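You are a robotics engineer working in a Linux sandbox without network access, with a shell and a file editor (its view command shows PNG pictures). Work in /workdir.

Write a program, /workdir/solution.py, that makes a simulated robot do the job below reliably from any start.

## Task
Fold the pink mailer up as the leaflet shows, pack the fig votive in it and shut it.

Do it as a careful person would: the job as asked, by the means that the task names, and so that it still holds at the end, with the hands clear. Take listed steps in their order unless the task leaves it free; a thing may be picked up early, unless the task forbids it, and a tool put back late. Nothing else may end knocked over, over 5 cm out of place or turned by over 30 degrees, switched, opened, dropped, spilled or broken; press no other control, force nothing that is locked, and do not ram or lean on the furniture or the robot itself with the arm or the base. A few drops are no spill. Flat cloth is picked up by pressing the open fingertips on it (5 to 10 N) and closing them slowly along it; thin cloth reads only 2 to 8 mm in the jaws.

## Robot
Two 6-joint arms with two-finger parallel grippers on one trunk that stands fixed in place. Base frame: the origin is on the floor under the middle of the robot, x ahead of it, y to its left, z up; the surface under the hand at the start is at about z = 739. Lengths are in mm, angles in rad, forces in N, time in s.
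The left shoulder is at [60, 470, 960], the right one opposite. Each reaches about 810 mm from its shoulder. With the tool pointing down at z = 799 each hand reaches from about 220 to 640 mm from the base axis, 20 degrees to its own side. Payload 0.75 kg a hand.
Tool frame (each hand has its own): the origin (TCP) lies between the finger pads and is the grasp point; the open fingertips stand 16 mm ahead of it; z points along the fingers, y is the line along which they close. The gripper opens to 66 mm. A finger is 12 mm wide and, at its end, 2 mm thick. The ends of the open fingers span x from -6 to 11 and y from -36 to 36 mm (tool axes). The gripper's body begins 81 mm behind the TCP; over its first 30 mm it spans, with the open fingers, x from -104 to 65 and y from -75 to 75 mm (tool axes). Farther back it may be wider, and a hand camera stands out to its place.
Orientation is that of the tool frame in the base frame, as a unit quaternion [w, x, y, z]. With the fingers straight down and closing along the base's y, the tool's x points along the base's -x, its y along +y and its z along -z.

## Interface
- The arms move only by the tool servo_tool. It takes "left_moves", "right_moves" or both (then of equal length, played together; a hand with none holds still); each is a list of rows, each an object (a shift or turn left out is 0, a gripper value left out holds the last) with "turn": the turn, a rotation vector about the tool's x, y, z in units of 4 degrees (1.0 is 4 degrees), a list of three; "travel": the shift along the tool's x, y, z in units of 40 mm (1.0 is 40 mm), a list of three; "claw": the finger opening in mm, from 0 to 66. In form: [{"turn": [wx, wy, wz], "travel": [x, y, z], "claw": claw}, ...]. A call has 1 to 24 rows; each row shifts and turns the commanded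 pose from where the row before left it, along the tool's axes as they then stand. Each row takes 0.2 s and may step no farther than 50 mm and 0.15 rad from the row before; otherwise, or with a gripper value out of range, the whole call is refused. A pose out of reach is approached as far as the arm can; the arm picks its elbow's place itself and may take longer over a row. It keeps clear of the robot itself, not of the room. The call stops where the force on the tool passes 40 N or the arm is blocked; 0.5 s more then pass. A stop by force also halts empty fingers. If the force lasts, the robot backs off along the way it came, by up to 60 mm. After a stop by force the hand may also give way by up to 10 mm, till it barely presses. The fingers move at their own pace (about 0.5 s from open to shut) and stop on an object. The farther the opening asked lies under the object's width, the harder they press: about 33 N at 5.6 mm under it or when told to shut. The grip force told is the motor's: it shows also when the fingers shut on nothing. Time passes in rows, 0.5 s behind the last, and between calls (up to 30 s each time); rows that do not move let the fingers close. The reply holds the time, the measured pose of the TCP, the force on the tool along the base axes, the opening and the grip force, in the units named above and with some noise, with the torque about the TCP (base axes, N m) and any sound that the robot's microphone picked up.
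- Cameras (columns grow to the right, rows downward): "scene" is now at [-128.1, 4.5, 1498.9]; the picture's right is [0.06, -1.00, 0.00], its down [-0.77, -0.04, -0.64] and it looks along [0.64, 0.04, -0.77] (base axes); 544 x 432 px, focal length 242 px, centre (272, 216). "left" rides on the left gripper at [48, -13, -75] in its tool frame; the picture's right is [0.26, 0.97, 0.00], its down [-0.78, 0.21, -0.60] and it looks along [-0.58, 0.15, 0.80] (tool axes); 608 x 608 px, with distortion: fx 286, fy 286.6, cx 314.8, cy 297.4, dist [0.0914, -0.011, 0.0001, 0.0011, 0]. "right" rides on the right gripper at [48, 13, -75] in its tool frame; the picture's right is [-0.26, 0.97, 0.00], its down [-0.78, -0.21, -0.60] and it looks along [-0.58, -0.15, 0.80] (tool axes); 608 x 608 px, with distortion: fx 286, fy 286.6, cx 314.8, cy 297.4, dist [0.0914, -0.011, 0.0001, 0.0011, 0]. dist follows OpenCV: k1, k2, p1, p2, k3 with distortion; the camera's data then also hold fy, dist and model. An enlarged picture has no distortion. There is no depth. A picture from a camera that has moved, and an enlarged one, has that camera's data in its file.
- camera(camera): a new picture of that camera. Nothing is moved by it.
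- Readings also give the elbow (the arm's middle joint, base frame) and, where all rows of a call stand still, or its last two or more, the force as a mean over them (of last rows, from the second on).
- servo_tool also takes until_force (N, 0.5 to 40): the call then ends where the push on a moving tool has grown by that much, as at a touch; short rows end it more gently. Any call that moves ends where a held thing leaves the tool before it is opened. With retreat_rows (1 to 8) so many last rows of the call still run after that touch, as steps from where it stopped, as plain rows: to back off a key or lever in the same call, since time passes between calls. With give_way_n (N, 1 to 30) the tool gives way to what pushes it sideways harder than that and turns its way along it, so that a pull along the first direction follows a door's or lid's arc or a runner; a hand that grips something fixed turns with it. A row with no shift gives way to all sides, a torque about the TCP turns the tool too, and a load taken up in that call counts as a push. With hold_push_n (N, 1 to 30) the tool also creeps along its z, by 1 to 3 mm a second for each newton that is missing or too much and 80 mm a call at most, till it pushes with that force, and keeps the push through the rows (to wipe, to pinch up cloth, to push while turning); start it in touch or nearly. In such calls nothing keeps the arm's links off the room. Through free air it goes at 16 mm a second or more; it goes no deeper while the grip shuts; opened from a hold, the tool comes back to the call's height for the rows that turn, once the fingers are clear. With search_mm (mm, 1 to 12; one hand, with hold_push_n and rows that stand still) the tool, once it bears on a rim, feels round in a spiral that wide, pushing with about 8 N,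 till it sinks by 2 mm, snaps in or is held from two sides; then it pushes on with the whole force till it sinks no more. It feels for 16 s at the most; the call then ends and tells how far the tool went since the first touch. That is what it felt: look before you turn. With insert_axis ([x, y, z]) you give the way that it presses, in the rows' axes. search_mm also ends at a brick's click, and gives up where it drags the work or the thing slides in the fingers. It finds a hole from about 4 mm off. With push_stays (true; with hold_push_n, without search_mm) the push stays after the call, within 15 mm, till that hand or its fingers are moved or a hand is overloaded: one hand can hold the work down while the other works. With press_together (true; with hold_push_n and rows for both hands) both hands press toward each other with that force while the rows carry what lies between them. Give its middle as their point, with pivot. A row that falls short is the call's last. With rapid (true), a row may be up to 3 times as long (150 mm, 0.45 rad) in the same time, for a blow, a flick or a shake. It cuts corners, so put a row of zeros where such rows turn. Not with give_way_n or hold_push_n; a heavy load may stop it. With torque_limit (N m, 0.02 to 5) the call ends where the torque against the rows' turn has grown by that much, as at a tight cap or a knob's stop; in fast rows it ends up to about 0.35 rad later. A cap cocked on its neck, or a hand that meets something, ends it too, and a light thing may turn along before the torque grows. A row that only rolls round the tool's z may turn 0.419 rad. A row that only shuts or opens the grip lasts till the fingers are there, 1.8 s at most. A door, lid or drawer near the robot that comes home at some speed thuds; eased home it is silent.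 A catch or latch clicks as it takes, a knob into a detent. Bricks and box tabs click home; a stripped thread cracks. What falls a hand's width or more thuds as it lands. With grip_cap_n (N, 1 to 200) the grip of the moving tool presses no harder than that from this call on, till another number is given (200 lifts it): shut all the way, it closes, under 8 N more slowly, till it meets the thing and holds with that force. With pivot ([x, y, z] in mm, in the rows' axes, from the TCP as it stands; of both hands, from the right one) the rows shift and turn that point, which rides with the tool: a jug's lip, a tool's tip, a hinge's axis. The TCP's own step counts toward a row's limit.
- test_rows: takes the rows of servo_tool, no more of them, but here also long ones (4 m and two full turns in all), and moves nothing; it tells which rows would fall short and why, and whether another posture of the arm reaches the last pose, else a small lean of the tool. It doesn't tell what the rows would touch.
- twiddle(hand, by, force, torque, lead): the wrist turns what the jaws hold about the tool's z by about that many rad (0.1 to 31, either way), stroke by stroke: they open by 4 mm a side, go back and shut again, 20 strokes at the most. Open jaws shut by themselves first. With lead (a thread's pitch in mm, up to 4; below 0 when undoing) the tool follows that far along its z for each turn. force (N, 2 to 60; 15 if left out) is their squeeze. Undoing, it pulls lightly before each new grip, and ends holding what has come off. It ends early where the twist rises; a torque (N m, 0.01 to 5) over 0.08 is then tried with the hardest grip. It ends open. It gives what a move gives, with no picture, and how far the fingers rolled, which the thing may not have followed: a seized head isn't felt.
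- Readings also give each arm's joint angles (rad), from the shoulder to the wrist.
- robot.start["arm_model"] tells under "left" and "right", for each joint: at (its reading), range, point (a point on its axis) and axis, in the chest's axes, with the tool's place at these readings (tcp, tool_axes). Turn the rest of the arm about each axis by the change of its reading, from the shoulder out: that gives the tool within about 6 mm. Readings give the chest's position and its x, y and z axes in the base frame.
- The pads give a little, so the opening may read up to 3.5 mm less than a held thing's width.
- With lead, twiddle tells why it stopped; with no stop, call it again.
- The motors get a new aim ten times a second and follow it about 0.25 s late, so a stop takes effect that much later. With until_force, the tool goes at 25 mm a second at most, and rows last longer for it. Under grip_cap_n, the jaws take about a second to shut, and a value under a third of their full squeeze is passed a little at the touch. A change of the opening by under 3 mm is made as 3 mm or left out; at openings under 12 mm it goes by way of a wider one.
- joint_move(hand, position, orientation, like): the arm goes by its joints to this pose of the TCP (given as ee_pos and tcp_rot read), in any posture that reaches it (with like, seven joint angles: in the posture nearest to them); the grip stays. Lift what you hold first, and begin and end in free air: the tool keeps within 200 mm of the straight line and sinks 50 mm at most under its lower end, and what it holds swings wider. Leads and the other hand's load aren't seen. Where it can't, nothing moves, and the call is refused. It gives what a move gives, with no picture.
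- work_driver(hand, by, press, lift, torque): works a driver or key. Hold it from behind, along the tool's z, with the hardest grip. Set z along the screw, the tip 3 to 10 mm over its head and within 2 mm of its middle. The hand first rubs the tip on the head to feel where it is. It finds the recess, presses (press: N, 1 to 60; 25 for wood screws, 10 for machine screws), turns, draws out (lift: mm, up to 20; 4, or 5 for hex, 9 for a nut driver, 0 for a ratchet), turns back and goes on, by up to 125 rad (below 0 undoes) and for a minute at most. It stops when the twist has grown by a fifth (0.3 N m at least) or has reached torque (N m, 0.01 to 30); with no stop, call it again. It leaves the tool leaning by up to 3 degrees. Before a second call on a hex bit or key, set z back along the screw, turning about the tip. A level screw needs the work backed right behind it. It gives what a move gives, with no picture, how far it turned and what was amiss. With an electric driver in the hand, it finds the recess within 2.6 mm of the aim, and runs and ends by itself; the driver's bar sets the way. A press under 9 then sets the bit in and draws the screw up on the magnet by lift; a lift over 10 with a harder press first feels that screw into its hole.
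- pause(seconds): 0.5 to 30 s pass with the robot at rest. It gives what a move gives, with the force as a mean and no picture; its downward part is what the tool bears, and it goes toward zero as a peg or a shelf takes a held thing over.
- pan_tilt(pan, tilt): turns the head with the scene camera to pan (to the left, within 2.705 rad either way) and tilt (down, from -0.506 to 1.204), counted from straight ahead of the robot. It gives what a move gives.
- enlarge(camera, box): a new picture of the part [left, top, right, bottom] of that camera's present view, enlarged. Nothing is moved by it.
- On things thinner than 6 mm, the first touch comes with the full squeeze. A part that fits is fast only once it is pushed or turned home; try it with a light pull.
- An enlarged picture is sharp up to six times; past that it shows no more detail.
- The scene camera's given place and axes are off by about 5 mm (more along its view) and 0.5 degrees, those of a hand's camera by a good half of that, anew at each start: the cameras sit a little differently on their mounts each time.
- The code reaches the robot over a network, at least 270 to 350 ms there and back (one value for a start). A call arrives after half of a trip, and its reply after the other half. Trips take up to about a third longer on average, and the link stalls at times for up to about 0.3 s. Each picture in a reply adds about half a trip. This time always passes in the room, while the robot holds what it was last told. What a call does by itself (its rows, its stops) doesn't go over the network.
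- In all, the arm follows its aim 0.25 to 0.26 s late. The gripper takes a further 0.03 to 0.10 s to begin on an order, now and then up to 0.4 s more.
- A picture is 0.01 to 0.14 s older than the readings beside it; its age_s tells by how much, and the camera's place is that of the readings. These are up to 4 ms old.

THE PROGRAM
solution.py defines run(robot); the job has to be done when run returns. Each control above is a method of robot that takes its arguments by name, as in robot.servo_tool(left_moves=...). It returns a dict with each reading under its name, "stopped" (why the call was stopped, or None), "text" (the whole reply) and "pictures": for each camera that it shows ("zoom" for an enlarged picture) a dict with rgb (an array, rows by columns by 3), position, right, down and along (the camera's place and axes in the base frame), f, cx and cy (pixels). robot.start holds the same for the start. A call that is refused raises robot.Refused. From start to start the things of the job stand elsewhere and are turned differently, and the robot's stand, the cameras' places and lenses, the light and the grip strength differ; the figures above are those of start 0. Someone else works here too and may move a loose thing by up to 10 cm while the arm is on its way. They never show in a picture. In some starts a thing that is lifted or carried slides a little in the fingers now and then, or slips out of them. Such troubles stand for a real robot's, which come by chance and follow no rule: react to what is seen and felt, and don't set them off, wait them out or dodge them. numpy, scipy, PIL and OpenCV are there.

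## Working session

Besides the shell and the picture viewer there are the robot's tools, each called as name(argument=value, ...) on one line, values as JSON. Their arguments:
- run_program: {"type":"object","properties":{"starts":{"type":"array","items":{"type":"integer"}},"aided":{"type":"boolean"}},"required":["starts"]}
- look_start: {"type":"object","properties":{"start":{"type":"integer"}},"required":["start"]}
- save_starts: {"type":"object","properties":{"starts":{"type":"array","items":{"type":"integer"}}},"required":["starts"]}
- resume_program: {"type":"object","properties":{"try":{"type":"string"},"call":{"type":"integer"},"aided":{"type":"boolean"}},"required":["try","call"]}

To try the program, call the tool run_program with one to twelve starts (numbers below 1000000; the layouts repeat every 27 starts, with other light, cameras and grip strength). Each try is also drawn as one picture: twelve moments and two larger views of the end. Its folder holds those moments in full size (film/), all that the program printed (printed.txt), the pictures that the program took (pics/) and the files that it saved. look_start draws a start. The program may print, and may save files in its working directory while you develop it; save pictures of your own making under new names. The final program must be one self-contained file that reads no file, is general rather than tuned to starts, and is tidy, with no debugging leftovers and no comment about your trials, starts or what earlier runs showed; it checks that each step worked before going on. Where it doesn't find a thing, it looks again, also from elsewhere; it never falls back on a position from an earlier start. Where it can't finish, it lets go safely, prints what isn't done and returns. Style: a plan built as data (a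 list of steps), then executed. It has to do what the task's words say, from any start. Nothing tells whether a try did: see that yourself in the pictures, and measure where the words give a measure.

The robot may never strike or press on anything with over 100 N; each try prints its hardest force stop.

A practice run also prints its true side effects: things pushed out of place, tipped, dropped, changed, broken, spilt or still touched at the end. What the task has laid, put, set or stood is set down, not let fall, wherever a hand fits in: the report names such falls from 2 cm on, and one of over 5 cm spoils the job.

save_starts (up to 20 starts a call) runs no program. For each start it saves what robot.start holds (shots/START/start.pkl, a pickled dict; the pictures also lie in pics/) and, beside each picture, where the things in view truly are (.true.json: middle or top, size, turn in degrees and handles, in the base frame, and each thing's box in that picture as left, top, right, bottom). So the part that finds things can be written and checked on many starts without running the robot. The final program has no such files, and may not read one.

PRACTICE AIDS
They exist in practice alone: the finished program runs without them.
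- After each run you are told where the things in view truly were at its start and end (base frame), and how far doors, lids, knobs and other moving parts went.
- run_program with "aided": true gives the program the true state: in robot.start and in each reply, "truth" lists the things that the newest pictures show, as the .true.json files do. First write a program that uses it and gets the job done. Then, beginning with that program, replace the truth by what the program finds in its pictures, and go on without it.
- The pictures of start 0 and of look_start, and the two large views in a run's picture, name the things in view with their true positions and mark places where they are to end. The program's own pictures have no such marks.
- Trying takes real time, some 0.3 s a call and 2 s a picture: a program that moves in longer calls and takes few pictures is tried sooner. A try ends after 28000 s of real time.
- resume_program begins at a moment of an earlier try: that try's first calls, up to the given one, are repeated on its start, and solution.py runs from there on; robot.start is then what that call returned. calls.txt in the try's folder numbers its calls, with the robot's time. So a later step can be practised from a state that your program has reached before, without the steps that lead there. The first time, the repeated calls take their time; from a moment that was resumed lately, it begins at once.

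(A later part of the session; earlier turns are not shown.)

```bash
cd /workdir; cat src/b_arm.py
```

```text
# ---------------------------------------------------------------- the arms

JOINTS = [0, 1, 3, 4, 5, 6]
STIFFNESS = np.array([43, 265, 227, 78, 37, 10.4])      # N m/rad
TIP = pose([3.7, 0, 16])                                # between the fingertips, in the tool's frame
STIR = np.array([1, 1, 1, 2, 2, 3]) * 1e-3              # the least step that is asked of a joint
# The robot keeps these balls round the hand (middle and radius) away from the trunk's upper front edge (x, z).
HULL = np.array([[0, 35, 10, 66], [0, -35, 10, 66], [6, 39, -41, 83], [6, -39, -41, 83], [9, -34, -93, 103]])
TRUNK_EDGE = np.array([121, 801])
# Where the tip is to be, the opening, and the force (at a point in the tip's frame) and couple that it is to exert.
Aim = namedtuple('Aim', 'pose claw force point couple', defaults=(None, NONE, NONE, NONE))


def tool_pose(reply, hand):
    w, x, y, z = reply[f'{hand}_tcp_rot']
    return pose(reply[f'{hand}_ee_pos'], Rotation.from_quat([x, y, z, w]).as_matrix())


class Linkage:
    """The kinematics of one arm, from the robot's own arm model."""

    def __init__(self, start, hand):
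        model = start['arm_model'][hand]
        chest = pose(start['chest position'], spun(spin_of(np.transpose(start['chest axes']))))
        self.at, self.range = np.array(model['at'])[JOINTS], np.array(model['range'])[JOINTS]
        self.axes = np.array([unit(chest[:3, :3] @ axis) for axis in np.array(model['axis'])[JOINTS]])
        self.points = moved(chest, np.array(model['point'])[JOINTS])
        self.tool = chest @ pose(model['tcp'], spun(spin_of(np.transpose(model['tool_axes']))))

    def chain(self, q):
        """The tool's pose, and each joint's axis and a point on it."""
        R, shift, axes, points = np.eye(3), NONE, [], []
        for angle, axis, point in zip(q - self.at, self.axes, self.points):
            axes.append(R @ axis)
            points.append(R @ point + shift)
            R = R @ spun(axis * angle)
            shift = points[-1] - R @ point
        return pose(shift, R) @ self.tool, np.array(axes), np.array(points)

    def forward(self, q):
        return self.chain(q)[0]

    def inverse(self, T, q):
        """The joint angles near q that reach T, and what is left of the error."""
        for _ in range(40):
            tool, axes, points = self.chain(q)
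            error = np.r_[T[:3, 3] - tool[:3, 3], 200 * spin_of(T[:3, :3] @ tool[:3, :3].T)]
            if norm(error) < 0.02:
                break
            J = np.hstack([np.cross(axes, tool[:3, 3] - points), 200 * axes]).T
            step = np.linalg.solve(J.T @ J + 25 * np.eye(6), J.T @ error)
            q = np.clip(q + step * min(1, 0.4 / abs(step).max()), *self.range.T)
        return q, norm(error)

    def weight(self, q):
        """The torque of gravity on each joint, from rough masses of the links."""
        tool, axes, points = self.chain(q)
        middles = np.vstack([(points[1:5] + points[2:6]) / 2, moved(tool, [-20, 0, -100])])
        loads = np.outer([0.8, 0.8, 0.4, 0.12, 0.6], -0.00981 * Z)
        return np.array([np.cross(middles - points[j], loads)[max(j - 1, 0):].sum(0) @ axes[j] for j in range(6)])


class Arm:
    """One arm: where its tip truly is, and the command that brings its soft, rubbing joints to an aim."""

    def __init__(self, start, hand):
        self.hand, self.links = hand, Linkage(start, hand)
        self.offsets, self.stand = np.zeros(6), np.eye(4)
        self.read(start)
        self.command = tool_pose(start, hand)
        self.wanted, self.asked = self.q.copy(), self.q.copy()
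        self.heading, self.trim = np.zeros(6), np.zeros(6)
        self.first_weight = self.links.weight(self.q)
        # Each joint rests off its command by a constant, a share of its load and a lag behind its last motion.
        self.lag = np.array([[0, 0, 2.5], [0, 3, 21], [0, 0, 8], [0, 0, 3.5], [0, 0, 4], [0, 0, 4]]) * 1e-3
        doubt = np.array([[3, 0, 1], [8, 1, 3], [8, 1, 3], [5, 0, 1.5], [5, 3, 1.5], [5, 0, 1.5]]) * 1e-3
        self.lag_doubt = np.array([np.diag(row ** 2) for row in doubt])
        self.aim = Aim(self.tip(), self.gap)

    def read(self, reply):
        """Takes the readings; the tool's pose is finer than the joint angles, so it refines them."""
        q = np.array(reply[f'{self.hand}_joint angles'])[JOINTS]
        tool, axes, points = self.links.chain(q)
        told = tool_pose(reply, self.hand)
        J = np.hstack([np.cross(axes, tool[:3, 3] - points) / 0.2, axes / 0.0012]).T
        error = np.r_[(told - tool)[:3, 3] / 0.2, spin_of(told[:3, :3] @ tool[:3, :3].T) / 0.0012]
        self.q = q + np.linalg.solve(J.T @ J + np.eye(6) / 0.001 ** 2, J.T @ error)
        self.force = np.array(reply[f'{self.hand}_wrist_force'])
        self.gap, self.grip = reply[f'{self.hand}_finger_gap'], reply[f'{self.hand}_grasp_force']

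    def tip(self, q=None):
        return self.stand @ self.links.forward((self.q if q is None else q) + self.offsets) @ TIP

    def joints_for(self, T, near):
        q, error = self.links.inverse(inv(self.stand) @ T @ inv(TIP), near + self.offsets)
        return q - self.offsets if error < 1.5 else None

    def route(self, poses):
        """The best posture for following the poses: its margin to what hinders the arm, and its first joint angles."""
        balls = np.array([moved(inv(self.stand) @ T @ inv(TIP), HULL[:, :3] * [1, -SIGN[self.hand], 1]) for T in poses])
        trunk = (np.hypot(*np.maximum(balls[..., ::2] - TRUNK_EDGE, 0).T).T - HULL[:, 3]).min()
        best = -np.inf, None
        for pitch, roll in [(1.2, 0), (1.2, -2), (1.2, 2), (-0.9, 0), (-0.9, -2), (-0.9, 2)]:
            qs = [np.array([0.8, 0.4, 1.4, 0, pitch, roll])]
            for T in poses:
                qs.append(self.joints_for(T, qs[-1]))
                if qs[-1] is None:
                    break
            else:
                qs = np.array(qs[1:])
                room = np.minimum(qs - self.links.range[:, 0], self.links.range[:, 1] - qs) * [1, 2.5, 1, 1, 1, 1]
                margin = min(room.min(), abs(qs[:, 4]).min(), trunk / 50, 0.55)
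                margin -= 0.02 * (abs(np.diff(qs, axis=0)).sum() + norm(qs[0] - self.q)) + 0.1 * max(abs(qs[:, 3]).max() - 1.6, 0)
                best = max(best, (margin, qs[0]), key=lambda entry: entry[0])
        return best

    def lag_terms(self, q, heading):
        return np.column_stack([np.ones(6), self.links.weight(q) - self.first_weight, -heading])

    def lead(self, q, heading):
        return q - (self.lag_terms(q, heading) * self.lag).sum(1)

    def learn(self, before):
        """Refines the lag of the joints that have just moved in free air."""
        terms = self.lag_terms(self.q, self.heading)
        self.lag_doubt[:, 0, 0] += 0.0007 ** 2
        for j in np.flatnonzero(((self.q - before) * self.heading > 0.002) & (abs(self.q - self.wanted) < 0.03)):
            doubt, h = self.lag_doubt[j], terms[j]
            gain = doubt @ h / (h @ doubt @ h + 0.003 ** 2)
            self.lag[j] += gain * (self.q[j] - self.asked[j] - h @ self.lag[j])
            self.lag_doubt[j] = doubt - np.outer(gain, h @ doubt)

    def give(self, q, aim):
        """How far the joints give under the aim's load."""
        tool, axes, points = self.links.chain(q + self.offsets)
        levers = np.cross(axes, moved(tool @ TIP, aim.point) - points) / 1000
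        return (levers @ aim.force + axes @ aim.couple) / STIFFNESS

    def order(self, aim, q=None):
        """The command (pose and opening) for an aim."""
        q = self.joints_for(aim.pose, self.wanted) if q is None else q
        if q is None:
            raise Failed(f'the {self.hand} hand cannot reach its work')
        stirs = abs(q - self.wanted) > STIR
        self.heading[stirs], self.wanted[stirs] = np.sign(q - self.wanted)[stirs], q[stirs]
        self.asked[stirs] = self.lead(q, self.heading)[stirs]
        self.aim = aim
        return self.links.forward(self.asked + self.give(q, aim) + self.trim), aim.claw

    def nudge(self):
        """Changes the command so as to make up for what the joints have fallen short."""
        short = self.wanted - self.q
        off = abs(short) > 1.5 * STIR
        onward = off & (np.sign(short) == self.heading)
        self.asked[onward] += 1.1 * short[onward]
        self.asked[off & ~onward] = self.lead(self.wanted, np.sign(short))[off & ~onward]
        self.heading[off] = np.sign(short[off])
        return self.order(self.aim, self.wanted.copy())

    def row(self, goal, claw):
        distance, angle = apart(self.command, goal)
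        goal = between(self.command, goal, min(1, 49 / max(distance, 1e-9), 0.147 / max(angle, 1e-9)))
        step, self.command = inv(self.command) @ goal, goal
        return {'travel': (step[:3, 3] / 40).tolist(), 'turn': (np.degrees(spin_of(step[:3, :3])) / 4).tolist(),
                'claw': float(claw)}


class Rig:
    """Both arms, moved together."""

    def __init__(self, robot):
        self.robot = robot
        self.arms = {hand: Arm(robot.start, hand) for hand in SIGN}
        self.clicks = 0

    def take(self, reply):
        for arm in self.arms.values():
            arm.read(reply)
        self.clicks += len(re.findall(r'\bclicks?\b', reply['text']))
        return reply

    def wait(self, seconds):
        for part in np.diff(span(0, seconds, 30)):
            self.take(self.robot.pause(seconds=float(part)))

    def send(self, orders, **options):
        """Plays a list of commands for each hand. A card that shifts in the jaws stops a call, but not the move."""
        stops = 0
        while any(orders.values()):
            rows = {f'{hand}_moves': [self.arms[hand].row(*order) for order in orders[hand][:24]] for hand in orders}
            reply = self.take(self.robot.servo_tool(**rows, **options))
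            done = 24
            if reply['stopped'] or 'out of reach' in reply['text']:
                stops += 1
                for hand in orders:
                    self.arms[hand].command = tool_pose(reply, hand)
                if stops > 4 or 'left the tool' not in (reply['stopped'] or ''):
                    raise Failed(reply['stopped'] or 'a hand fell short of its aim')
                done = int(re.search(r'row (\d+)', reply['stopped'])[1]) - 1
            orders = {hand: rest[done:] for hand, rest in orders.items()}

    def move(self, ways, step=20, bend=6, rest=1, **options):
        """Takes each hand through its aims, in rows of at most `step` mm and `bend` degrees."""
        orders = {hand: [] for hand in ways}
        for aims in zip(*ways.values()):
            legs, rows = [], 1
            for hand, new in zip(ways, aims):
                old = self.arms[hand].aim
                distance, angle = apart(old.pose, new.pose)
                rows = max(rows, distance / step, np.degrees(angle) / bend, norm(new.force - old.force) / 3)
                legs.append((hand, old, new._replace(claw=old.claw) if new.claw is None else new))
            for part in span(0, 1, 1 / rows)[1:]:
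                for hand, old, new in legs:
                    rest_of_aim = [a + (b - a) * part for a, b in zip(old[1:], new[1:])]
                    orders[hand].append(self.arms[hand].order(Aim(between(old.pose, new.pose, part), *rest_of_aim)))
        self.send({hand: rows + rows[-1:] * rest for hand, rows in orders.items()}, **options)

    def glide(self, hand, aims, within=None, **pace):
        """Moves a hand in free air; with `within`, it is then brought that near its aim."""
        arm = self.arms[hand]
        before, arm.trim = arm.q.copy(), np.zeros(6)
        self.move({hand: aims}, **pace)
        arm.learn(before)
        for _ in range(3 if within else 0):
            if not within < apart(arm.aim.pose, arm.tip())[0] < 12:
                break
            before = arm.q.copy()
            self.send({hand: [arm.nudge()] * 2})
            arm.learn(before)

    def swing(self, hand, aim, then=()):
        """Takes a hand by its joints to an aim, in a posture from which it can go on through the aims `then`."""
        arm = self.arms[hand]
        q = arm.route([aim.pose] + [later.pose for later in then])[1]
        if q is None:
            raise Failed(f'the {hand} hand cannot reach its work')
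        before, arm.trim = arm.q.copy(), np.zeros(6)
        if aim.claw is not None and abs(aim.claw - arm.aim.claw) > 1:
            self.send({hand: [(arm.command, aim.claw)]})
        arm.command, _ = arm.order(aim._replace(claw=arm.aim.claw) if aim.claw is None else aim, q)
        x, y, z, w = Rotation.from_matrix(arm.command[:3, :3]).as_quat().tolist()
        reply = self.take(self.robot.joint_move(hand=hand, position=arm.command[:3, 3].tolist(), orientation=[w, x, y, z],
                                                like=np.insert(q, 2, 0).tolist()))
        if reply['stopped']:
            arm.command = tool_pose(reply, hand)
            raise Failed(reply['stopped'])
        arm.learn(before)

    def bear(self, hand, aims, gain=0.7, most=14, **pace):
        """Moves a hand against a springy load, and after each aim leans into what it has fallen short, by `most` N at most."""
        arm = self.arms[hand]
        for aim in aims:
            self.move({hand: [aim]}, **pace)
            arm.trim = arm.trim + gain * (arm.wanted - arm.q)
            arm.trim *= min(1, most * 0.55 / max(norm(arm.trim * STIFFNESS * [1, 0.5, 1, 1, 1, 1]), 1e-9))
```

```bash
cd /workdir; cat src/d_job.py src/e_steps.py
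```

```text
# ---------------------------------------------------------------- the job

PARKED = hand_at([340, -290, 1000], [0.1, 0.1, -1], [-0.5, -0.8, 0])


class Hand:
    """One hand, told in a frame of the work and as if for its right side."""

    def __init__(self, rig, name, frame, side=None):
        self.rig, self.name, self.arm = rig, name, rig.arms[name]
        self.side = SIGN[side or name]
        self.frame = frame @ np.diag([self.side, 1, 1, 1])
        self.mirror = np.diag([1, self.side, 1, 1])

    def placed(self, aims):
        R = self.frame[:3, :3]
        return [Aim(self.frame @ aim.pose @ self.mirror, aim.claw, R @ aim.force, self.mirror[:3, :3] @ aim.point,
                    self.side * R @ aim.couple) for aim in aims]

    def tip(self):
        return inv(self.frame) @ self.arm.tip() @ self.mirror

    def aimed(self):
        return inv(self.frame) @ self.arm.aim.pose @ self.mirror

    def move(self, *aims, **pace):
        self.rig.move({self.name: self.placed(aims)}, **pace)

    def glide(self, *aims, **pace):
        self.rig.glide(self.name, self.placed(aims), **pace)

    def bear(self, *aims, **pace):
        self.rig.bear(self.name, self.placed(aims), **pace)

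    def swing(self, aim, *then):
        self.rig.swing(self.name, *self.placed([aim]), self.placed(then))

    def jaws(self, claw, rows=3, **options):
        self.rig.send({self.name: [self.arm.order(self.arm.aim._replace(claw=claw))] * rows}, **options)

    def easiest(self, choices, poses_of):
        """The choice whose poses the arm follows with the most margin."""
        return max(choices, key=lambda choice: self.arm.route([self.frame @ T @ self.mirror for T in poses_of(choice)])[0])

    def reach(self, T, claw, back=80, then=(), within=1.5):
        """Brings the hand to a pose, the last `back` mm along its fingers."""
        self.swing(Aim(backed(T, back), claw), Aim(T), *map(Aim, then))
        self.glide(Aim(backed(T, min(back, 25))))
        self.glide(Aim(T), step=12, within=within)

    def leave(self, back=80):
        self.glide(Aim(backed(self.aimed(), back)))


def backed(T, distance):
    return T @ pose(-distance * Z)


def together(*ways, **pace):
    """Moves two hands at once; each way is a hand and its aims."""
    ways[0][0].rig.move({hand.name: hand.placed(aims) for hand, aims in ways}, **pace)


def crease_moment(degrees, length=170):
    """The moment (N m) that it takes to bend a fresh crease of this length so far."""
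    return np.sign(degrees) * 0.12 * np.radians(min(1.4 * abs(degrees), 0.42 * abs(degrees) + 22)) * length / 170


class Job:
    """What is known of the work: the mailer's frame and the angles of its creases."""

    def __init__(self, robot):
        self.rig = Rig(robot)
        self.box, self.angles = None, dict.fromkeys(PANELS, 0.0)

    def hand(self, name, side=None):
        return Hand(self.rig, name, self.box, side)

    def place(self, panel, **changed):
        return folded({**self.angles, **{name.replace('_', ' '): angle for name, angle in changed.items()}})[panel]

    def park(self, name):
        T = PARKED if name == 'right' else np.diag([1, -1, 1, 1]) @ PARKED @ np.diag([1, -1, 1, 1])
        self.rig.swing(name, Aim(T))

    def look(self, *panels):
        pass
# ---------------------------------------------------------------- front and back wall

FRONT_CREASE, BACK_CREASE, LID_CREASE = (PANELS[name].point for name in ('front wall', 'back wall', 'lid'))


def on_front_wall(u, height, angle=90, lean=0, camera=U):
    """The pose that pinches the front wall from above, leaning by `lean` to the right."""
    point = FRONT_CREASE + [u, 0, height]
    return turn(-U, angle - 90, FRONT_CREASE) @ turn(V, lean, point) @ hand_at(point, -Z, camera)


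def lift_front_wall(job):
    """One fingertip pins the floor at the crease while the other hooks the wall's edge and the hand rolls inward."""
    hand = job.hand('left')
    u = hand.easiest([40, 25, -25, -40], lambda u: [pose(-30 * V) @ on_front_wall(u, 0), on_front_wall(u, 0, 140)])

    def span_of(tilt, gap, height=3.5):
        pivot = np.array([u, 3 - WALL_V, height])
        return turn(-U, tilt, pivot) @ hand_at(pivot, -Z, U, [0, -gap / 2, 0])

    def pinning(tilt, gap, claw, press=16):
        return Aim(span_of(tilt, gap), claw, -press * Z, -gap / 2 * V)

    def stroke(gap):
        hand.move(*[pinning(tilt, gap, 0) for tilt in span(0, 48, 6)], bend=2.5)
        job.rig.wait(4)
        hand.move(pinning(36, gap, 0, 12), rest=0)
        hand.move(pinning(36, 66, 66, 7), step=3)
        hand.move(*[pinning(tilt, 66, 66, 7) for tilt in span(30, 0, 6)], bend=4)

    hand.reach(span_of(-2, 66, 10), 66, then=[span_of(50, 57)], within=1)
    hand.move(Aim(span_of(-2, 66, 4.5)), pinning(-2, 66, 66), step=3)
    hand.jaws(0, rows=4, grip_cap_n=10)
    hand.move(*[pinning(tilt, 60, 0) for tilt in (-1.6, -1.2, -0.5)], rest=0)
    stroke(57)
    hand.move(pinning(0, 66, 66), pinning(0, 52, 0), step=3, rest=3)
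    stroke(52)
    for gap in (44, 36, 28, 20, 12, 4):
        hand.move(pinning(2, gap, gap - 3 if gap > 5 else 0, 13), step=2, grip_cap_n=20 if gap > 30 else 200)
    hand.move(*[pinning(tilt, 4, 0, 5) for tilt in [*span(5, 42, 8), *span(34, 0, 8)]], bend=4)
    hand.move(pinning(0, 40, 40, 5), step=4)
    job.angles['front wall'] = 68
    hand.leave()
    job.look('front wall')


def set_front_wall(job, bend=143, seconds=50):
    """Holds the wall over-bent until it stays upright."""
    hand, start = job.hand('left'), job.angles['front wall']
    u = hand.easiest([40, 25, -25, -40], lambda u: [on_front_wall(u, 20, angle) for angle in (start, 90, bend)])

    def bent(angle):
        return Aim(on_front_wall(u, 20, angle), 0, -6 * Z, NONE, -U * crease_moment(angle) * min(1, (angle - start) / 40))

    hand.reach(on_front_wall(u, 20, start), 30, then=[bent(bend).pose])
    hand.jaws(0, grip_cap_n=200)
    hand.move(*[bent(angle) for angle in span(start, bend, 8)], bend=4)
    job.rig.wait(seconds)
    hand.move(*[Aim(on_front_wall(u, 20, angle)) for angle in span(bend - 10, 90, 10)], bend=5)
    hand.jaws(30)
    job.angles['front wall'] = 88
    hand.leave()
    job.look('front wall')


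def heeled(part):
    """The blank with its right side lifted, by this part of the full way."""
    return pose(4 * part * Z) @ turn(-V, 25 * part, -137 * U)


def heel_blank(job):
    """The left hand lifts the blank's right side by the front wall and turns its lid toward the right hand."""
    holder = job.hand('left', 'right')
    goal = pose([365, *job.box[1:3, 3]], spun(Z * np.radians(-106)))

    def way(grip):
        up = [heeled(part) @ grip for part in span(0, 1, 0.25)]
        return up + [between(np.eye(4), inv(job.box) @ goal, part) @ up[-1] for part in span(0.1, 1, 0.15)]

    grips = [on_front_wall(u, 18, 87, lean, -U) for u in (-22, 22) for lean in (-14, -7, 0)]
    job.grip = holder.easiest(grips, lambda grip: way(grip) + [inv(job.box) @ goal @ grip])
    holder.reach(job.grip, 30, then=way(job.grip))
    holder.jaws(0, grip_cap_n=200)
    holder.glide(*map(Aim, way(job.grip)), step=8, bend=3, within=2)
    job.box = goal
    say(job, 'heeled', snap=1)


def raise_back_wall(job, bend=144, lid_back=55, seconds=50):
    """The right hand takes the lid and carries it forward, which bends the back wall up and the lid back."""
    holder, hand = job.hand('left', 'right'), job.hand('right')
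    in_jaws = hand_at([47, 190, CARD / 2], [-cos(5), 0, -sin(5)], -V)

    def carrying(wall, lid, heel=0):
        floor = heeled(heel) @ turn(U, -2 * heel, FRONT_CREASE)
        T = floor @ job.place('lid', back_wall=wall, lid=lid) @ in_jaws
        hinge = moved(floor @ job.place('back wall', back_wall=wall), LID_CREASE)
        along, across = np.array([[0, cos(wall), sin(wall)], [0, -sin(wall), cos(wall)]]) @ floor[:3, :3].T
        sideways = (crease_moment(wall) - crease_moment(lid)) / 0.059
        force = sideways * across - np.interp(wall, [0, 20, 90, 140], [0, 3, 3, 1]) * along
        return Aim(T, 0, force, moved(inv(T), hinge), crease_moment(lid) * U)

    way = [(0, 0, 1), (15, 10, 0.95), (30, 10, 0.6), (45, 8, 0.25), (60, 5, 0), (75, 0, 0), (90, 0, 0)]
    way += [(wall, -lid_back * (wall - 90) / (bend - 90), 0) for wall in span(100, bend, 12)]
    aims = [carrying(*angles) for angles in way]
    hand.reach(aims[0].pose, 60, back=115, then=[aim.pose for aim in aims], within=3)
    say(job, 'there', snap=1)
    hand.jaws(0, grip_cap_n=200)
    say(job, 'taken')
    for aim, (wall, lid, heel) in zip(aims[1:], way[1:]):
        hold = heeled(heel) @ turn(U, np.interp(wall, [90, 125], [0, 16]), FRONT_CREASE) @ job.grip
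        together((hand, [aim]), (holder, [Aim(hold, 0, -0.7 * aim.force[1] * V - 3 * Z * (heel == 0))]), step=8, bend=4)
        say(job, f'wall {wall:.0f} lid {lid:.0f}')
    say(job, 'bent', snap=1)
    job.rig.wait(seconds)
    say(job, 'held')
    rest = [Aim(job.place('lid', back_wall=wall, lid=lid) @ in_jaws) for wall, lid in [(115, -0.8 * lid_back), (90, -0.55 * lid_back)]]
    together((hand, rest), (holder, [Aim(turn(U, out, FRONT_CREASE) @ job.grip) for out in (14, -5)]), step=8, bend=4)
    hand.jaws(50)
    say(job, 'free', snap=1)
    job.angles.update({'back wall': 88, 'lid': -0.55 * lid_back})
    hand.leave(110)
    holder.jaws(30)
    job.look('back wall', 'lid')


PLAN = [
    ('lift the front wall', lift_front_wall),
    ('set the front wall', set_front_wall),
    ('heel the blank over', heel_blank),
    ('raise the back wall', raise_back_wall),
]
```

```bash
cd /workdir; cat dev/build.py dev/harness.py dev/dry2.py
```

```text
# build.py first last [try]  -> solution.py with the harness; with a try: resumes from its saved state
import sys,glob,pickle,zlib,base64,py_compile,os
def source(extra=''):
    return '\n\n'.join(open(f).read() for f in sorted(glob.glob('/workdir/src/*.py')))+extra
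def build(first=0,last=99,tr=None,truth=True,extra=''):
    state=None
    if tr:
        d=glob.glob('/workdir/runs/%s_*'%tr)[0];st=pickle.load(open(d+'/states.pkl','rb'))
        k=int(os.environ.get('AT',first));state=base64.b64encode(zlib.compress(pickle.dumps(st[k]))).decode();print('resume',os.path.basename(d),'call',st[k][0])
    return source()+'\n'+open('/workdir/dev/cal_s0.py').read()+'\nFIRST,LAST,TRUTH=%d,%d,%r\nSTATE=%r\n'%(first,last,truth,state)+open('/workdir/dev/harness.py').read()+extra
if __name__=='__main__':
    a=sys.argv[1:];x=os.environ.get('X')
    open('/workdir/solution.py','w').write(build(int(a[0]),int(a[1]),a[2] if a[2:] else None,os.environ.get('TRUTH','1')=='1','\n'+open('/workdir/dev/'+x).read() if x else ''))
    py_compile.compile('/workdir/solution.py',doraise=True)


# ================================================================ development harness
import pickle, io, base64, zlib, traceback, sys


class Rec:
    def __init__(s, robot):
        s.r = robot; s.log = []; s.last = dict(robot.start); s.Refused = robot.Refused; s.start = robot.start; s.n = 0; s.told = {}
        s.log.append(('start', {}, s.slim(robot.start)))
    def slim(s, r):
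        d = dict(r)
        d['pictures'] = {k: {**{a: b for a, b in p.items() if a != 'rgb'}, 'png': cv2.imencode('.png', p['rgb'][:, :, ::-1])[1]} for k, p in r.get('pictures', {}).items()}
        return d
    def __getattr__(s, n):
        def f(**k):
            r = getattr(s.r, n)(**k); s.n += 1; s.log.append((n, k, s.slim(r))); s.last.update(r)
            if r['stopped']: print('   [%d stop: %s]' % (s.n, r['stopped'][11:75]))
            for m in re.findall(r'[^.\n]*\b(?:click|thud|crack|sound|heard)[^.\n]*', r['text']): print('   [%d %s]' % (s.n, m.strip()[:80]))
            return r
        return f


def freeze(job):
    class P(pickle.Pickler):
        def persistent_id(s, o):
            if isinstance(o, Rec): return 'robot'
            if isinstance(o, type) and globals().get(o.__name__) is o and o.__module__ == Job.__module__: return o.__name__
    b = io.BytesIO(); P(b, 4).dump(job); return b.getvalue()


def thaw(data, rec):
    class Q(pickle.Unpickler):
        def persistent_load(s, n): return rec if n == 'robot' else globals()[n]
    return Q(io.BytesIO(data)).load()


SHORT = {'left': 'L', 'right': 'R', 'front': 'f', 'back': 'b', 'outer': 'o', 'inner': 'i', 'wall': '', 'ear': 'e', 'top': 't', 'lid': 'lid', 'wing': 'w', 'tuck': 'tuck', 'flap': ''}


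def true_state(truth):
    T = {t['name']: t for t in truth or []}
    if 'pink mailer' not in T: return None, {}
    ang = {n[12:]: t['now'] for n, t in T.items() if n.startswith('pink mailer ') and 'now' in t}
    m = T['pink mailer']; B = pose([m['centre'][0], m['centre'][1], 741.], spun(Z * np.radians(m['yaw'])))
    return B, ang


def say(job, msg, snap=0, show=None):
    r = job.rig.robot
    if DRY: return
    if snap:
        c = r.start['pictures']['scene'] if not hasattr(job, 'scene0') else job.scene0
        d = moved(job.box, [0, 20, 50]) - c['position']; z = d @ c['along']
        u, v = c['cx'] + c['f'] * (d @ c['right']) / z, c['cy'] + c['f'] * (d @ c['down']) / z; w = 210 * c['f'] / z
        r.enlarge(camera='scene', box=[int(u - w), int(v - w * .8), int(u + w), int(v + w * .8)])
    B, ang = true_state(r.last.get('truth')); s = ''
    if B is not None:
        m = [t for t in r.last['truth'] if t['name'] == 'pink mailer'][0]; d = inv(job.box) @ B
        s = 'box %d,%d,%d %d/%d ' % (*d[:2, 3].round(), m['centre'][2] - 742, round(np.degrees(spin_of(d[:3, :3])[2])), m['tilt'])
    old = r.told
    for n in PANELS:
        if n in ang and (abs(ang[n] - old.get(n, 0)) > 1.2 or (show == 'all' and abs(ang[n]) > 1)):
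            s += ''.join(SHORT[w] for w in n.split()) + '=%.0f ' % ang[n]; old[n] = ang[n]
    r.told = old
    for h, a in job.rig.arms.items():
        T = inv(job.box) @ a.tip()
        if T[2, 3] < 200 and show != 'all':
            R = job.box[:3, :3].T; e = R @ (a.tip() - a.aim.pose)[:3, 3]; w = np.degrees(R @ spin_of(a.tip()[:3, :3] @ a.aim.pose[:3, :3].T))
            f = lambda x: ','.join('%d' % round(c) for c in x)
            s += '|%s %s e%s r%s F%s g%.0f ' % (h[0], f(T[:3, 3]), f(e), f(w), f(R @ a.force), a.gap)
    print(msg, s)


def true_look(job, *panels, **kw):
    if DRY: return
    r = job.rig.robot
    say(job, 'look', snap=1, show='all')
    B, ang = true_state(r.last.get('truth'))
    if B is not None: job.box = B
    job.angles.update(ang)


def dev_run(robot):
    rec = Rec(robot); states = {}
    try:
        if STATE:
            rec.n, data = pickle.loads(zlib.decompress(base64.b64decode(STATE))); job = thaw(data, rec)
        else:
            job = Job(rec)
            job.scene0 = {k: np.array(v) if isinstance(v, list) else v for k, v in robot.start['pictures']['scene'].items() if k != 'rgb'}
            if TRUTH:
                job.box = true_state(robot.start['truth'])[0]
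                for h, a in job.rig.arms.items():
                    if not DRY: a.offsets, a.stand = np.array(CAL[h][0]), np.array(CAL[h][1]); a.aim = Aim(a.tip(), a.gap)
                    job.park(h)
        robot.job = job
        for i, (name, action, *args) in list(enumerate(PLAN))[FIRST:LAST + 1]:
            states[i] = (rec.n, freeze(job)); robot.step = name
            if not DRY: print('== %d %s (call %d, t=%.0f)' % (i, name, rec.n, rec.last['t']))
            action(job, *args)
            states[i + 1] = (rec.n, freeze(job))
    except Failed as e: print('FAILED', e, [f'{f.name}:{f.lineno}' for f in traceback.extract_tb(sys.exc_info()[2])][1:-1])
    except Exception: traceback.print_exc(file=sys.stdout)
    finally:
        if not DRY: pickle.dump(rec.log, open('log.pkl', 'wb')); pickle.dump(states, open('states.pkl', 'wb'))


run = dev_run
DRY = False
if TRUTH: Job.look = true_look
# kinematic dry run with clearance checks: dry2.py first last starts...
import sys,pickle,os,json
from build import build
a=sys.argv[1:];x=os.environ.get('X')
exec(build(0,int(a[1]),None,True,'\n'+open('/workdir/dev/'+x).read() if x else ''));DRY=True
exec(open('/workdir/dev/col.py').read())
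W0=None
class Dry:
    class Refused(Exception): pass
    def __init__(s,n):
        s.start=pickle.load(open(f'/workdir/shots/{n}/start.pkl','rb'));s.K={h:Linkage(s.start,h) for h in SIGN}
        s.start['truth']=[t for c in('scene','left','right') for t in json.load(open(f'/workdir/shots/{n}/pics/000_{c}.true.json'))['things']]
        s.W=true_state(s.start['truth'])[0]
        s.q={h:np.array(s.start[h+'_joint angles'])[JOINTS] for h in s.K};s.T={h:tool_pose(s.start,h) for h in s.K};s.g={h:66 for h in s.K};s.t=0;s.n=0;s.step='';s.bad={};s.job=None;s.k=0
    def rep(s):
        r={'stopped':None,'text':'','pictures':{},'t':s.t};s.n+=1
        for h in s.K:
            T=s.K[h].forward(s.q[h]);x,y,z,w=Rotation.from_matrix(T[:3,:3]).as_quat()
            r.update({h+'_ee_pos':T[:3,3].tolist(),h+'_tcp_rot':[w,x,y,z],h+'_joint angles':np.insert(s.q[h],2,0).tolist(),h+'_wrist_force':[0,0,0],h+'_finger_gap':max(s.g[h],2),h+'_grasp_force':0})
        return r
    def note(s,k,d):
        b=s.bad.setdefault(s.step,{});b[k]=min(b.get(k,1e9),d)
    def servo_tool(s,**k):
        n=max(len(k.get(h+'_moves',[])) for h in s.K)
        for i in range(n):
            for h in s.K:
                if h+'_moves' not in k: continue
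                row=k[h+'_moves'][i];s.T[h]=s.T[h]@pose(np.array(row['travel'])*40,spun(np.array(row['turn'])*np.radians(4)));s.g[h]=row['claw']
                q,e=s.K[h].inverse(s.T[h],s.q[h])
                if abs(q-s.q[h]).max()>0.4: s.note(h[0]+' jump',-abs(q-s.q[h]).max()*100)
                if abs(q[4])<0.2: s.note(h[0]+' singular',abs(q[4])*100)
                if e>2: s.note(h[0]+' unreachable',-e)
                m=np.minimum(q-s.K[h].range[:,0],s.K[h].range[:,1]-q)
                if m.min()<.08: s.note(h[0]+' limit%d'%m.argmin(),m.min()*100)
                s.q[h]=q
                g=trunk_gap(s.T[h],h)
                if g<8: s.note(h[0]+' cmd trunk',g)
            S=np.outer([-130,-165,-200],Z);g=norm(moved(s.T['left'],S)[:,None]-moved(s.T['right'],S),axis=2).min()
            if g<160: s.note('wrists',g)
            s.t+=.2
        return s.rep()
    def joint_move(s,hand,position,orientation,like):
        q0,q1=s.q[hand],np.array(like)[JOINTS];arm=s.job.rig.arms[hand] if s.job else None
        for p in span(0,1,.05):
            q=q0+(q1-q0)*p
            if arm and s.step:
                w=arm.wanted;arm.wanted=q;check(arm);arm.wanted=w
                g=trunk_gap(s.K[hand].forward(q),hand)
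                if g<8: s.note(hand[0]+' swing trunk',g)
        s.q[hand]=q1;s.T[hand]=s.K[hand].forward(q1);s.t+=3;return s.rep()
    def pause(s,seconds): s.t+=seconds;return s.rep()
    def __getattr__(s,n): return lambda **k:s.rep()
def scenery(W):
    pts=[(u,283+z*.35,z) for u in range(-200,121,15) for z in range(0,215,15)]
    out={'leaflet':np.array(pts,float),'votives':np.array([(u,v,z) for u in range(250,341,15) for v in range(-100,171,15) for z in (9,44)],float)}
    return {k:moved(W,v) for k,v in out.items()}
_order=Arm.order
def order(arm,aim,q=None):
    out=_order(arm,aim,q);D.k+=1
    if D.k%2==0: check(arm)
    return out
def check(arm):
    d=D;job=d.job
    if job is not None and d.step and names.index(d.step)>=int(a[0]):
        H={h:(b.tip(b.wanted),max(b.aim.claw,3)) for h,b in job.rig.arms.items()}
        key=np.r_[H['left'][0][:3].ravel(),H['right'][0][:3].ravel()]
        if abs(key-getattr(order,'key',0)).max()>.03:
            order.key=key
            for k,v in clear(H,job.box,job.angles):
                if 'fing' not in k or k[0]=='L' or os.environ.get('FING'): d.note(k,v)
            for n,p in scenery(d.W).items():
                for k,v in hand_parts(arm.hand,H[arm.hand][1]).items():
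                    g=sd(moved(H[arm.hand][0],v),p)
                    if g<12: d.note('%s %s/%s'%(arm.hand[0],k,n),g)
Arm.order=order
_init=Arm.__init__
def init(s,*k): _init(s,*k);s.lag[:]=0;s.lag_doubt[:]=0
Arm.__init__=init;Arm.learn=lambda s,b:None
names=[p[0] for p in PLAN]
for n in a[2:] or [0,1,2,5,7,8]:
    D=Dry(int(n));dev_run(D);print('start',n,D.W[:2,3],D.n,'calls',round(D.t),'s')
    for st,b in D.bad.items():
        if st and names.index(st)>=int(a[0]): print('   ',st+':','; '.join('%s %d'%kv for kv in b.items()))
```

```bash
cd /workdir; cat dev/col.py dev/k.py dev/an12.py dev/tl.py dev/sheet.py dev/x1.py dev/x2.py; ls runs | tail -5; ls runs/039_start0 runs/039_start0/pics
```

```text
# clearance checks between hands, card, table and trunk
from scipy.spatial import ConvexHull
def _box(x,y,z): return np.array([(a,b,c) for a in x for b in y for c in z],float)
def hand_parts(hand,gap):
    P={};m=-SIGN[hand]
    for s in (-1,1):
        t=75;a=_box([-1.1,8.5],[gap/2,gap/2+2],[16]);b=_box([-1.1-.342*t,8.5+.226*t],[gap/2+.09*t,gap/2+2+.36*t],[16-t])
        P['fing%+d'%s]=np.vstack([a,b,_box([-20,20],[gap/2+5,gap/2+35],[-81])])*[1,s,1]
    P['rail']=_box([-20,20],[-75,75],[-81,-100]);P['body']=_box([-30,30],[-35,35],[-95,-200])
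    P['cam']=np.vstack([_box([35],[-36,10],[-86]),_box([65],[-36,10],[-64]),_box([50],[-36,10],[-108]),_box([80],[-36,10],[-86])])*[1,m,1]
    P['dummy']=np.vstack([_box([-63,-111],[-22,22],[-96,-134]),_box([-20],[-22,22],[-96,-134])])
    return {k:v-TIP[:3,3] for k,v in P.items()}
def surf(Vx,step=7):
    H=ConvexHull(Vx);out=[]
    for s in H.simplices:
        a,b,c=Vx[s];n=int(max(norm(a-b),norm(a-c),norm(b-c))/step)+1
        out+=[a+(b-a)*i/n+(c-a)*j/n for i in range(n+1) for j in range(n+1-i)]
    return np.unique(np.round(out,1),axis=0)
_pp={}
def panel_pts(n):
    if n not in _pp:
        o=PANELS[n].outline;_pp[n]=surf(np.vstack([o+[0,0,1.5],o-[0,0,1.5]]),5)
    return _pp[n]
def sd(Vx,pts):
    E=ConvexHull(Vx).equations;return (pts@E[:,:3].T+E[:,3]).max(1).min()
BALLS=np.array([[0,35,10,66],[0,-35,10,66],[6,39,-41,83],[6,-39,-41,83],[9,-34,-93,103],[-28,64,-38,54],[-28,-64,-38,54],[3,37,-15,74],[3,-37,-15,74],[4,-17,-111,62.]])
def trunk_gap(T,h):
    W=moved(T,BALLS[:,:3]*[1,-SIGN[h],1]);return (np.hypot(np.maximum(W[:,0]-121,0),np.maximum(W[:,2]-801,0))-BALLS[:,3]).min()
def clear(hands,B,angles,lim=8,z0=741):
    """hands: {hand:(tip pose in base,gap)}"""
    out=[];PL=folded(angles);H={h:{k:moved(T,v) for k,v in hand_parts(h,g).items()} for h,(T,g) in hands.items()}
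    for h in H:
        g=trunk_gap(hands[h][0]@inv(TIP),h)
        if g<lim: out.append((h[0]+' trunk',g))
        for k,v in H[h].items():
            if k[0]!='f' and v[:,2].min()-z0<lim: out.append((h[0]+' %s/table'%k,v[:,2].min()-z0))
            for n in PANELS:
                p=moved(B@PL[n],panel_pts(n))
                if norm(p.mean(0)-v.mean(0))>200: continue
                d=sd(v,p)
                if d<(lim if k[0]!='f' else -2.5): out.append((h[0]+' %s/%s'%(k,n),d))
    if len(H)==2:
        for k,v in H['left'].items():
            p=None
            for j,w in H['right'].items():
                if norm(v.mean(0)-w.mean(0))>190: continue
                p=surf(v,10) if p is None else p;d=sd(w,p)
                if d<lim+7: out.append(('L%s/R%s'%(k,j),d))
    return out
# helpers for posture studies
from build import source
import pickle,json
exec(source());exec(open('/workdir/dev/col.py').read())
np.set_printoptions(suppress=True,linewidth=200,precision=2)
LAY={0:(392,53),1:(392,124),2:(322,124),5:(357,88),7:(357,159),8:(428,88)}
class R0:
    start=pickle.load(open('/workdir/shots/0/start.pkl','rb'))
def frame(x,y,yaw): return pose([x,y,741],spun(Z*np.radians(yaw)))
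def follow(hand,poses):
    a=Arm(R0.start,hand)
    q=a.route(poses)[1]
    if q is None: return None
    out=[]
    for T in poses: q=a.joints_for(T,q);out.append(q)
    return np.array(out)
def brief(hand,poses):
    Q=follow(hand,poses)
    if Q is None: return 'unreachable'
    return 'q2 %.2f..%.2f el %.2f..%.2f q4 %.1f..%.1f q5 %.2f..%.2f q6 %.1f..%.1f trunk %d'%(*[f(Q[:,j]) for j in (1,2,3,4,5) for f in (min,max)],min(trunk_gap(T@inv(TIP),hand) for T in poses))
exec(open('k.py').read())
def touch(T,n,ang,dirn,gap=0):
    """shift of T along dirn at which the fingers just touch panel n"""
    p=moved(folded(ang)[n],panel_pts(n));H=hand_parts('right',gap)
    for d in np.arange(45,-30,-.5):
        if min(sd(moved(pose(d*dirn)@T,H[k]),p) for k in('fing-1','fing+1'))<0: return d
A={'front wall':88,'back wall':86,'lid':-27}
B=frame(365,53,-97)
for ear,sg,lean in(('right front ear',-1,25),('right back ear',1,35)):
    print(ear)
    for phi,r,z in[(-15,40,30),(0,40,30),(30,38,30),(60,36,30),(90,34,30),(120,34,32),(140,34,34),(158,34,34)]:
        a={**A,ear:phi};P=folded(a)[ear];R=P[:3,:3]
        p=moved(P,[EAR_U+r,sg*(WALL_V+z),1.5]);n=-R[:,2]
        T=turn(V,lean,p)@hand_at(p,-Z,-U);d=touch(T,ear,a,n);T=pose(d*n)@T
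        hold=np.diag([-1,1,1,1])@on_front_wall(45,22,88,20,-U)@np.diag([1,-1,1,1])
        print(phi,d,T[:3,3].round(),[(k,round(v)) for k,v in clear({'right':(B@T,0),'left':(B@hold,2)},B,a,lim=12) if 'fing' not in k or ('front wall' not in k)])
# tl.py run hand first last : per-call tip log in the frame of the box at the first call
import sys,glob
exec(open('/workdir/dev/k.py').read());exec(open('/workdir/dev/cal_s0.py').read())
L=pickle.load(open(glob.glob('/workdir/runs/%s_*'%sys.argv[1])[0]+'/log.pkl','rb'));h=sys.argv[2]
a=Arm(R0.start,h);a.offsets,a.stand=np.array(CAL[h][0]),np.array(CAL[h][1]);B=None
for i,(n,k,r) in enumerate(L):
    if not int(sys.argv[3])<=i<=int(sys.argv[4]) or h+'_ee_pos' not in r: continue
    T={t['name'][12:]:t for t in r.get('truth',[]) if t['name'].startswith('pink')}
    if B is None: B=frame(*T['']['centre'][:2],T['']['yaw'])
    a.read(r);P=inv(B)@a.tip()
    print(i,n[:5],len(k.get(h+'_moves',[])),P[:3,3].round(1),'z',P[:3,2].round(2),'F',(B[:3,:3].T@a.force).round(),'g',a.gap,a.grip,(inv(B)@np.r_[T['']['centre'],1])[:2].round() if '' in T else '',[T[p.replace('_',' ')]['now'] if p.replace('_',' ') in T else None for p in sys.argv[5:]])
import cv2,numpy as np,glob,sys
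d=sorted(glob.glob('/workdir/runs/*_start*'))[-1] if len(sys.argv)<2 or sys.argv[1]=='-' else glob.glob('/workdir/runs/%s_*'%sys.argv[1])[0]
f=[x for x in sorted(glob.glob(d+'/pics/*.png')) if '/000_' not in x]
if len(sys.argv)>2: f=eval('f[%s]'%sys.argv[2]) if ':' in sys.argv[2] else [f[int(i)] for i in sys.argv[2].split(',')]
n=len(f);cols=min(n,3 if n<=6 else 4);w=min(608,1600//cols);h=int(w*.8);ims=[]
for x in f:
    im=cv2.imread(x);s=min(w/im.shape[1],h/im.shape[0]);im=cv2.resize(im,None,fx=s,fy=s,interpolation=cv2.INTER_AREA)
    t=np.zeros((h,w,3),np.uint8);t[:im.shape[0],:im.shape[1]]=im[:h,:w];cv2.putText(t,x.split('/')[-1][:-4],(3,16),0,.55,(0,255,0),2);ims.append(t)
while len(ims)%cols: ims.append(ims[0]*0)
cv2.imwrite('/workdir/pics/a.png',np.vstack([np.hstack(ims[i:i+cols]) for i in range(0,len(ims),cols)]))
def probe(job):
    r=job.rig.robot;rng=np.random.default_rng(1);out=[]
    job.rig.swing('left',Aim(hand_at([380,-10,900],-Z,[0,1,0]),4))
    job.rig.swing('right',Aim(hand_at([380,-300,900],-Z,[-1,0,0]),4))
    L,C=job.rig.arms['left'].command,job.rig.arms['right'].command
    def row(A,B):
        s=inv(A)@B;return {'travel':(s[:3,3]/40).tolist(),'turn':(np.degrees(spin_of(s[:3,:3]))/4).tolist(),'claw':4}
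    for i in range(90):
        t=rng.uniform(0,1);az=rng.uniform(-40,40)
        along=[sin(80*t)*sin(az),sin(80*t)*cos(az),-cos(80*t)]
        A=hand_at(L[:3,3]+[rng.uniform(-60,60),-260,rng.uniform(-20,110)],along,[-1,0,0])@turn(Z,rng.uniform(-120,120))
        B=pose([0,300,0])@A
        t=r.test_rows(right_moves=[row(C,A),row(A,B)])['text'];out.append((L,A,t))
    pickle.dump(out,open('hh.pkl','wb'))
    import collections
    for k,v in collections.Counter(re.sub(r'[\d.]+ (mm|rad)','',o[2])[:170] for o in out).most_common(6): print(v,k)
PLAN=[('probe',probe)]
def rev(job):
    h=job.hand('left');g=lambda a,r=18:on_front_wall(35,r,a,lean=8)
    h.reach(g(85),30,then=[g(42)])
    for low in (70,55,42):
        h.jaws(0,grip_cap_n=200)
        for a in span(85,low,8)[1:]:
            h.move(Aim(g(a)),bend=3);say(job,'  hand %d'%a)
        h.move(Aim(g(low),66),rest=3);say(job,'opened at %d'%low)
        job.rig.wait(5);say(job,'   5s')
        h.move(Aim(g((low+85)/2+3),66),rest=3);say(job,'   hand up')
        h.move(Aim(g(85),66),rest=3);say(job,'   hand 85')
    h.leave();job.look()
PLAN[2]=('rev',rev)
035_start0
036_start0
037_start0
038_start0
039_start0
runs/039_start0:
calls.txt
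film
film.png
log.pkl
pics
printed.txt
solution.py
states.pkl

runs/039_start0/pics:
072_zoom.json
072_zoom.png
084_zoom.json
084_zoom.png
090_zoom.json
090_zoom.png
105_zoom.json
105_zoom.png
112_zoom.json
112_zoom.png
115_zoom.json
115_zoom.png
```

View /workdir/start0/pics/000_scene.png

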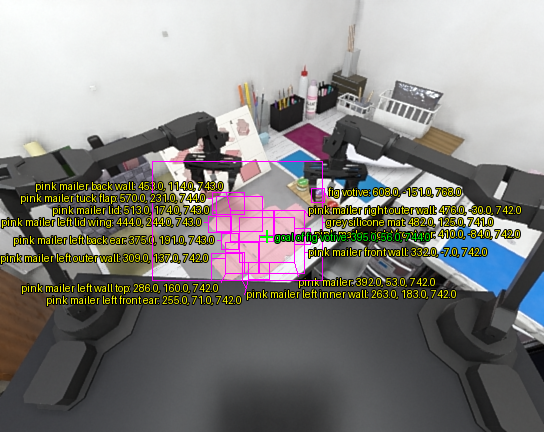

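```bash
cd /workdir; python3 dev/sheet.py 039; cat runs/039_start0/printed.txt | tail -30
```

```text
== 2 heel the blank over (call 52, t=163)
heeled box -16,0,61 0/24 f=87 Lbe=1 Lo=3 Lt=10 Li=9 |l -2,-57,88 e-1,0,-1 r0,0,0 F0,-1,-5 g2 
== 3 raise the back wall (call 62, t=184)
there box -15,2,64 1/24 |l -1,-56,91 e1,2,3 r0,0,0 F1,1,-4 g2 |r 33,189,74 e1,0,-1 r0,0,0 F8,-8,4 g60 
taken box -14,2,63 0/24 f=84 b=-2 lid=2 |l 0,-55,92 e1,2,3 r0,0,0 F1,1,-4 g2 |r 32,190,75 e0,0,0 r0,0,0 F5,-2,3 g3 
wall 15 lid 10 box -16,-3,57 0/22 f=90 b=10 lid=11 Llidw=1 |l 0,-60,82 e-1,-3,-4 r-1,0,0 F-5,-12,2 g2 |r 12,178,116 e-3,-5,1 r-1,0,0 F-5,11,-3 g3 
wall 30 lid 10 box -11,-3,38 0/15 f=95 b=21 lid=13 Lfe=-1 |l 9,-60,56 e-2,-3,-6 r0,0,0 F-6,-15,2 g2 |r 17,161,128 e-4,-6,7 r0,1,1 F-6,14,-2 g2 
wall 45 lid 8 box -7,-1,11 0/5 f=89 b=51 lid=4 |l 15,-58,32 e-4,-1,-6 r-1,0,1 F-7,-12,0 g2 |r 31,134,122 e-4,-10,0 r1,0,1 F0,10,5 g2 
wall 60 lid 5 box -5,1,0 0/0 b=65 Lo=1 |l 18,-57,20 e-4,0,0 r-1,0,0 F-11,-14,10 g2 |r 43,110,122 e-4,-7,2 r1,0,1 F-1,9,7 g2 
wall 75 lid 0 box -5,1,0 -1/0 b=80 lid=-2 |l 18,-57,20 e-4,1,0 r-1,0,0 F-12,-14,13 g2 |r 43,82,131 e-4,-9,1 r0,0,1 F-5,8,-1 g2 
wall 90 lid 0 box -5,2,0 -1/0 b=96 |l 18,-56,20 e-4,1,0 r0,0,0 F-7,-6,11 g2 |r 43,46,134 e-4,-10,-1 r0,-1,1 F-5,7,-4 g2 
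wall 100 lid -10 box -4,2,0 -2/0 f=83 b=103 lid=-9 |l 18,-57,20 e-4,2,0 r0,0,0 F4,3,1 g2 |r 44,38,132 e-3,-8,-2 r0,-1,0 F-5,8,-3 g3 
wall 111 lid -21 box -4,2,0 -2/0 f=78 b=111 lid=-14 |l 18,-58,20 e-4,2,1 r0,0,0 F3,1,2 g2 |r 44,27,129 e-3,-9,-2 r1,-1,1 F2,5,8 g3 
wall 122 lid -33 box -4,2,0 -1/0 f=73 b=122 lid=-24 |l 18,-60,19 e-4,2,1 r0,0,0 F3,1,1 g2 |r 44,15,124 e-3,-10,-2 r1,-1,1 F3,2,10 g3 
wall 133 lid -44 box -4,2,0 -1/0 f=72 b=135 lid=-37 |l 18,-60,19 e-4,2,1 r0,0,0 F3,2,0 g2 |r 44,6,116 e-3,-11,-3 r0,-1,1 F-2,3,9 g3 
wall 144 lid -55 box -4,2,0 -1/0 b=139 lid=-40 Rbe=-4 |l 18,-61,19 e-4,2,1 r0,0,0 F3,2,-2 g2 |r 44,2,113 e-3,-8,2 r1,0,1 F-3,5,12 g4 
bent box -4,2,0 -1/0 |l 18,-61,19 e-4,2,1 r0,0,0 F3,2,-2 g2 |r 44,2,113 e-3,-8,2 r1,0,1 F-3,5,12 g4 
held box -2,1,1 -2/1 b=146 lid=-47 Rbe=-24 |l 19,-62,20 e-3,1,2 r0,0,0 F-1,-1,-4 g2 |r 45,-3,107 e-2,-13,-3 r1,-1,1 F0,2,10 g4 
free box -2,3,1 -1/0 f=92 b=83 lid=-27 Rbe=-11 |l 20,-54,20 e-2,2,1 r0,0,0 F-6,-5,3 g2 |r 47,95,123 e0,1,-2 r0,0,0 F7,-4,3 g50 
look box -2,3,0 -1/0 f=84 b=82 lid=-27 Lbe=-11 Rfe=-1 Rbe=-11 
```

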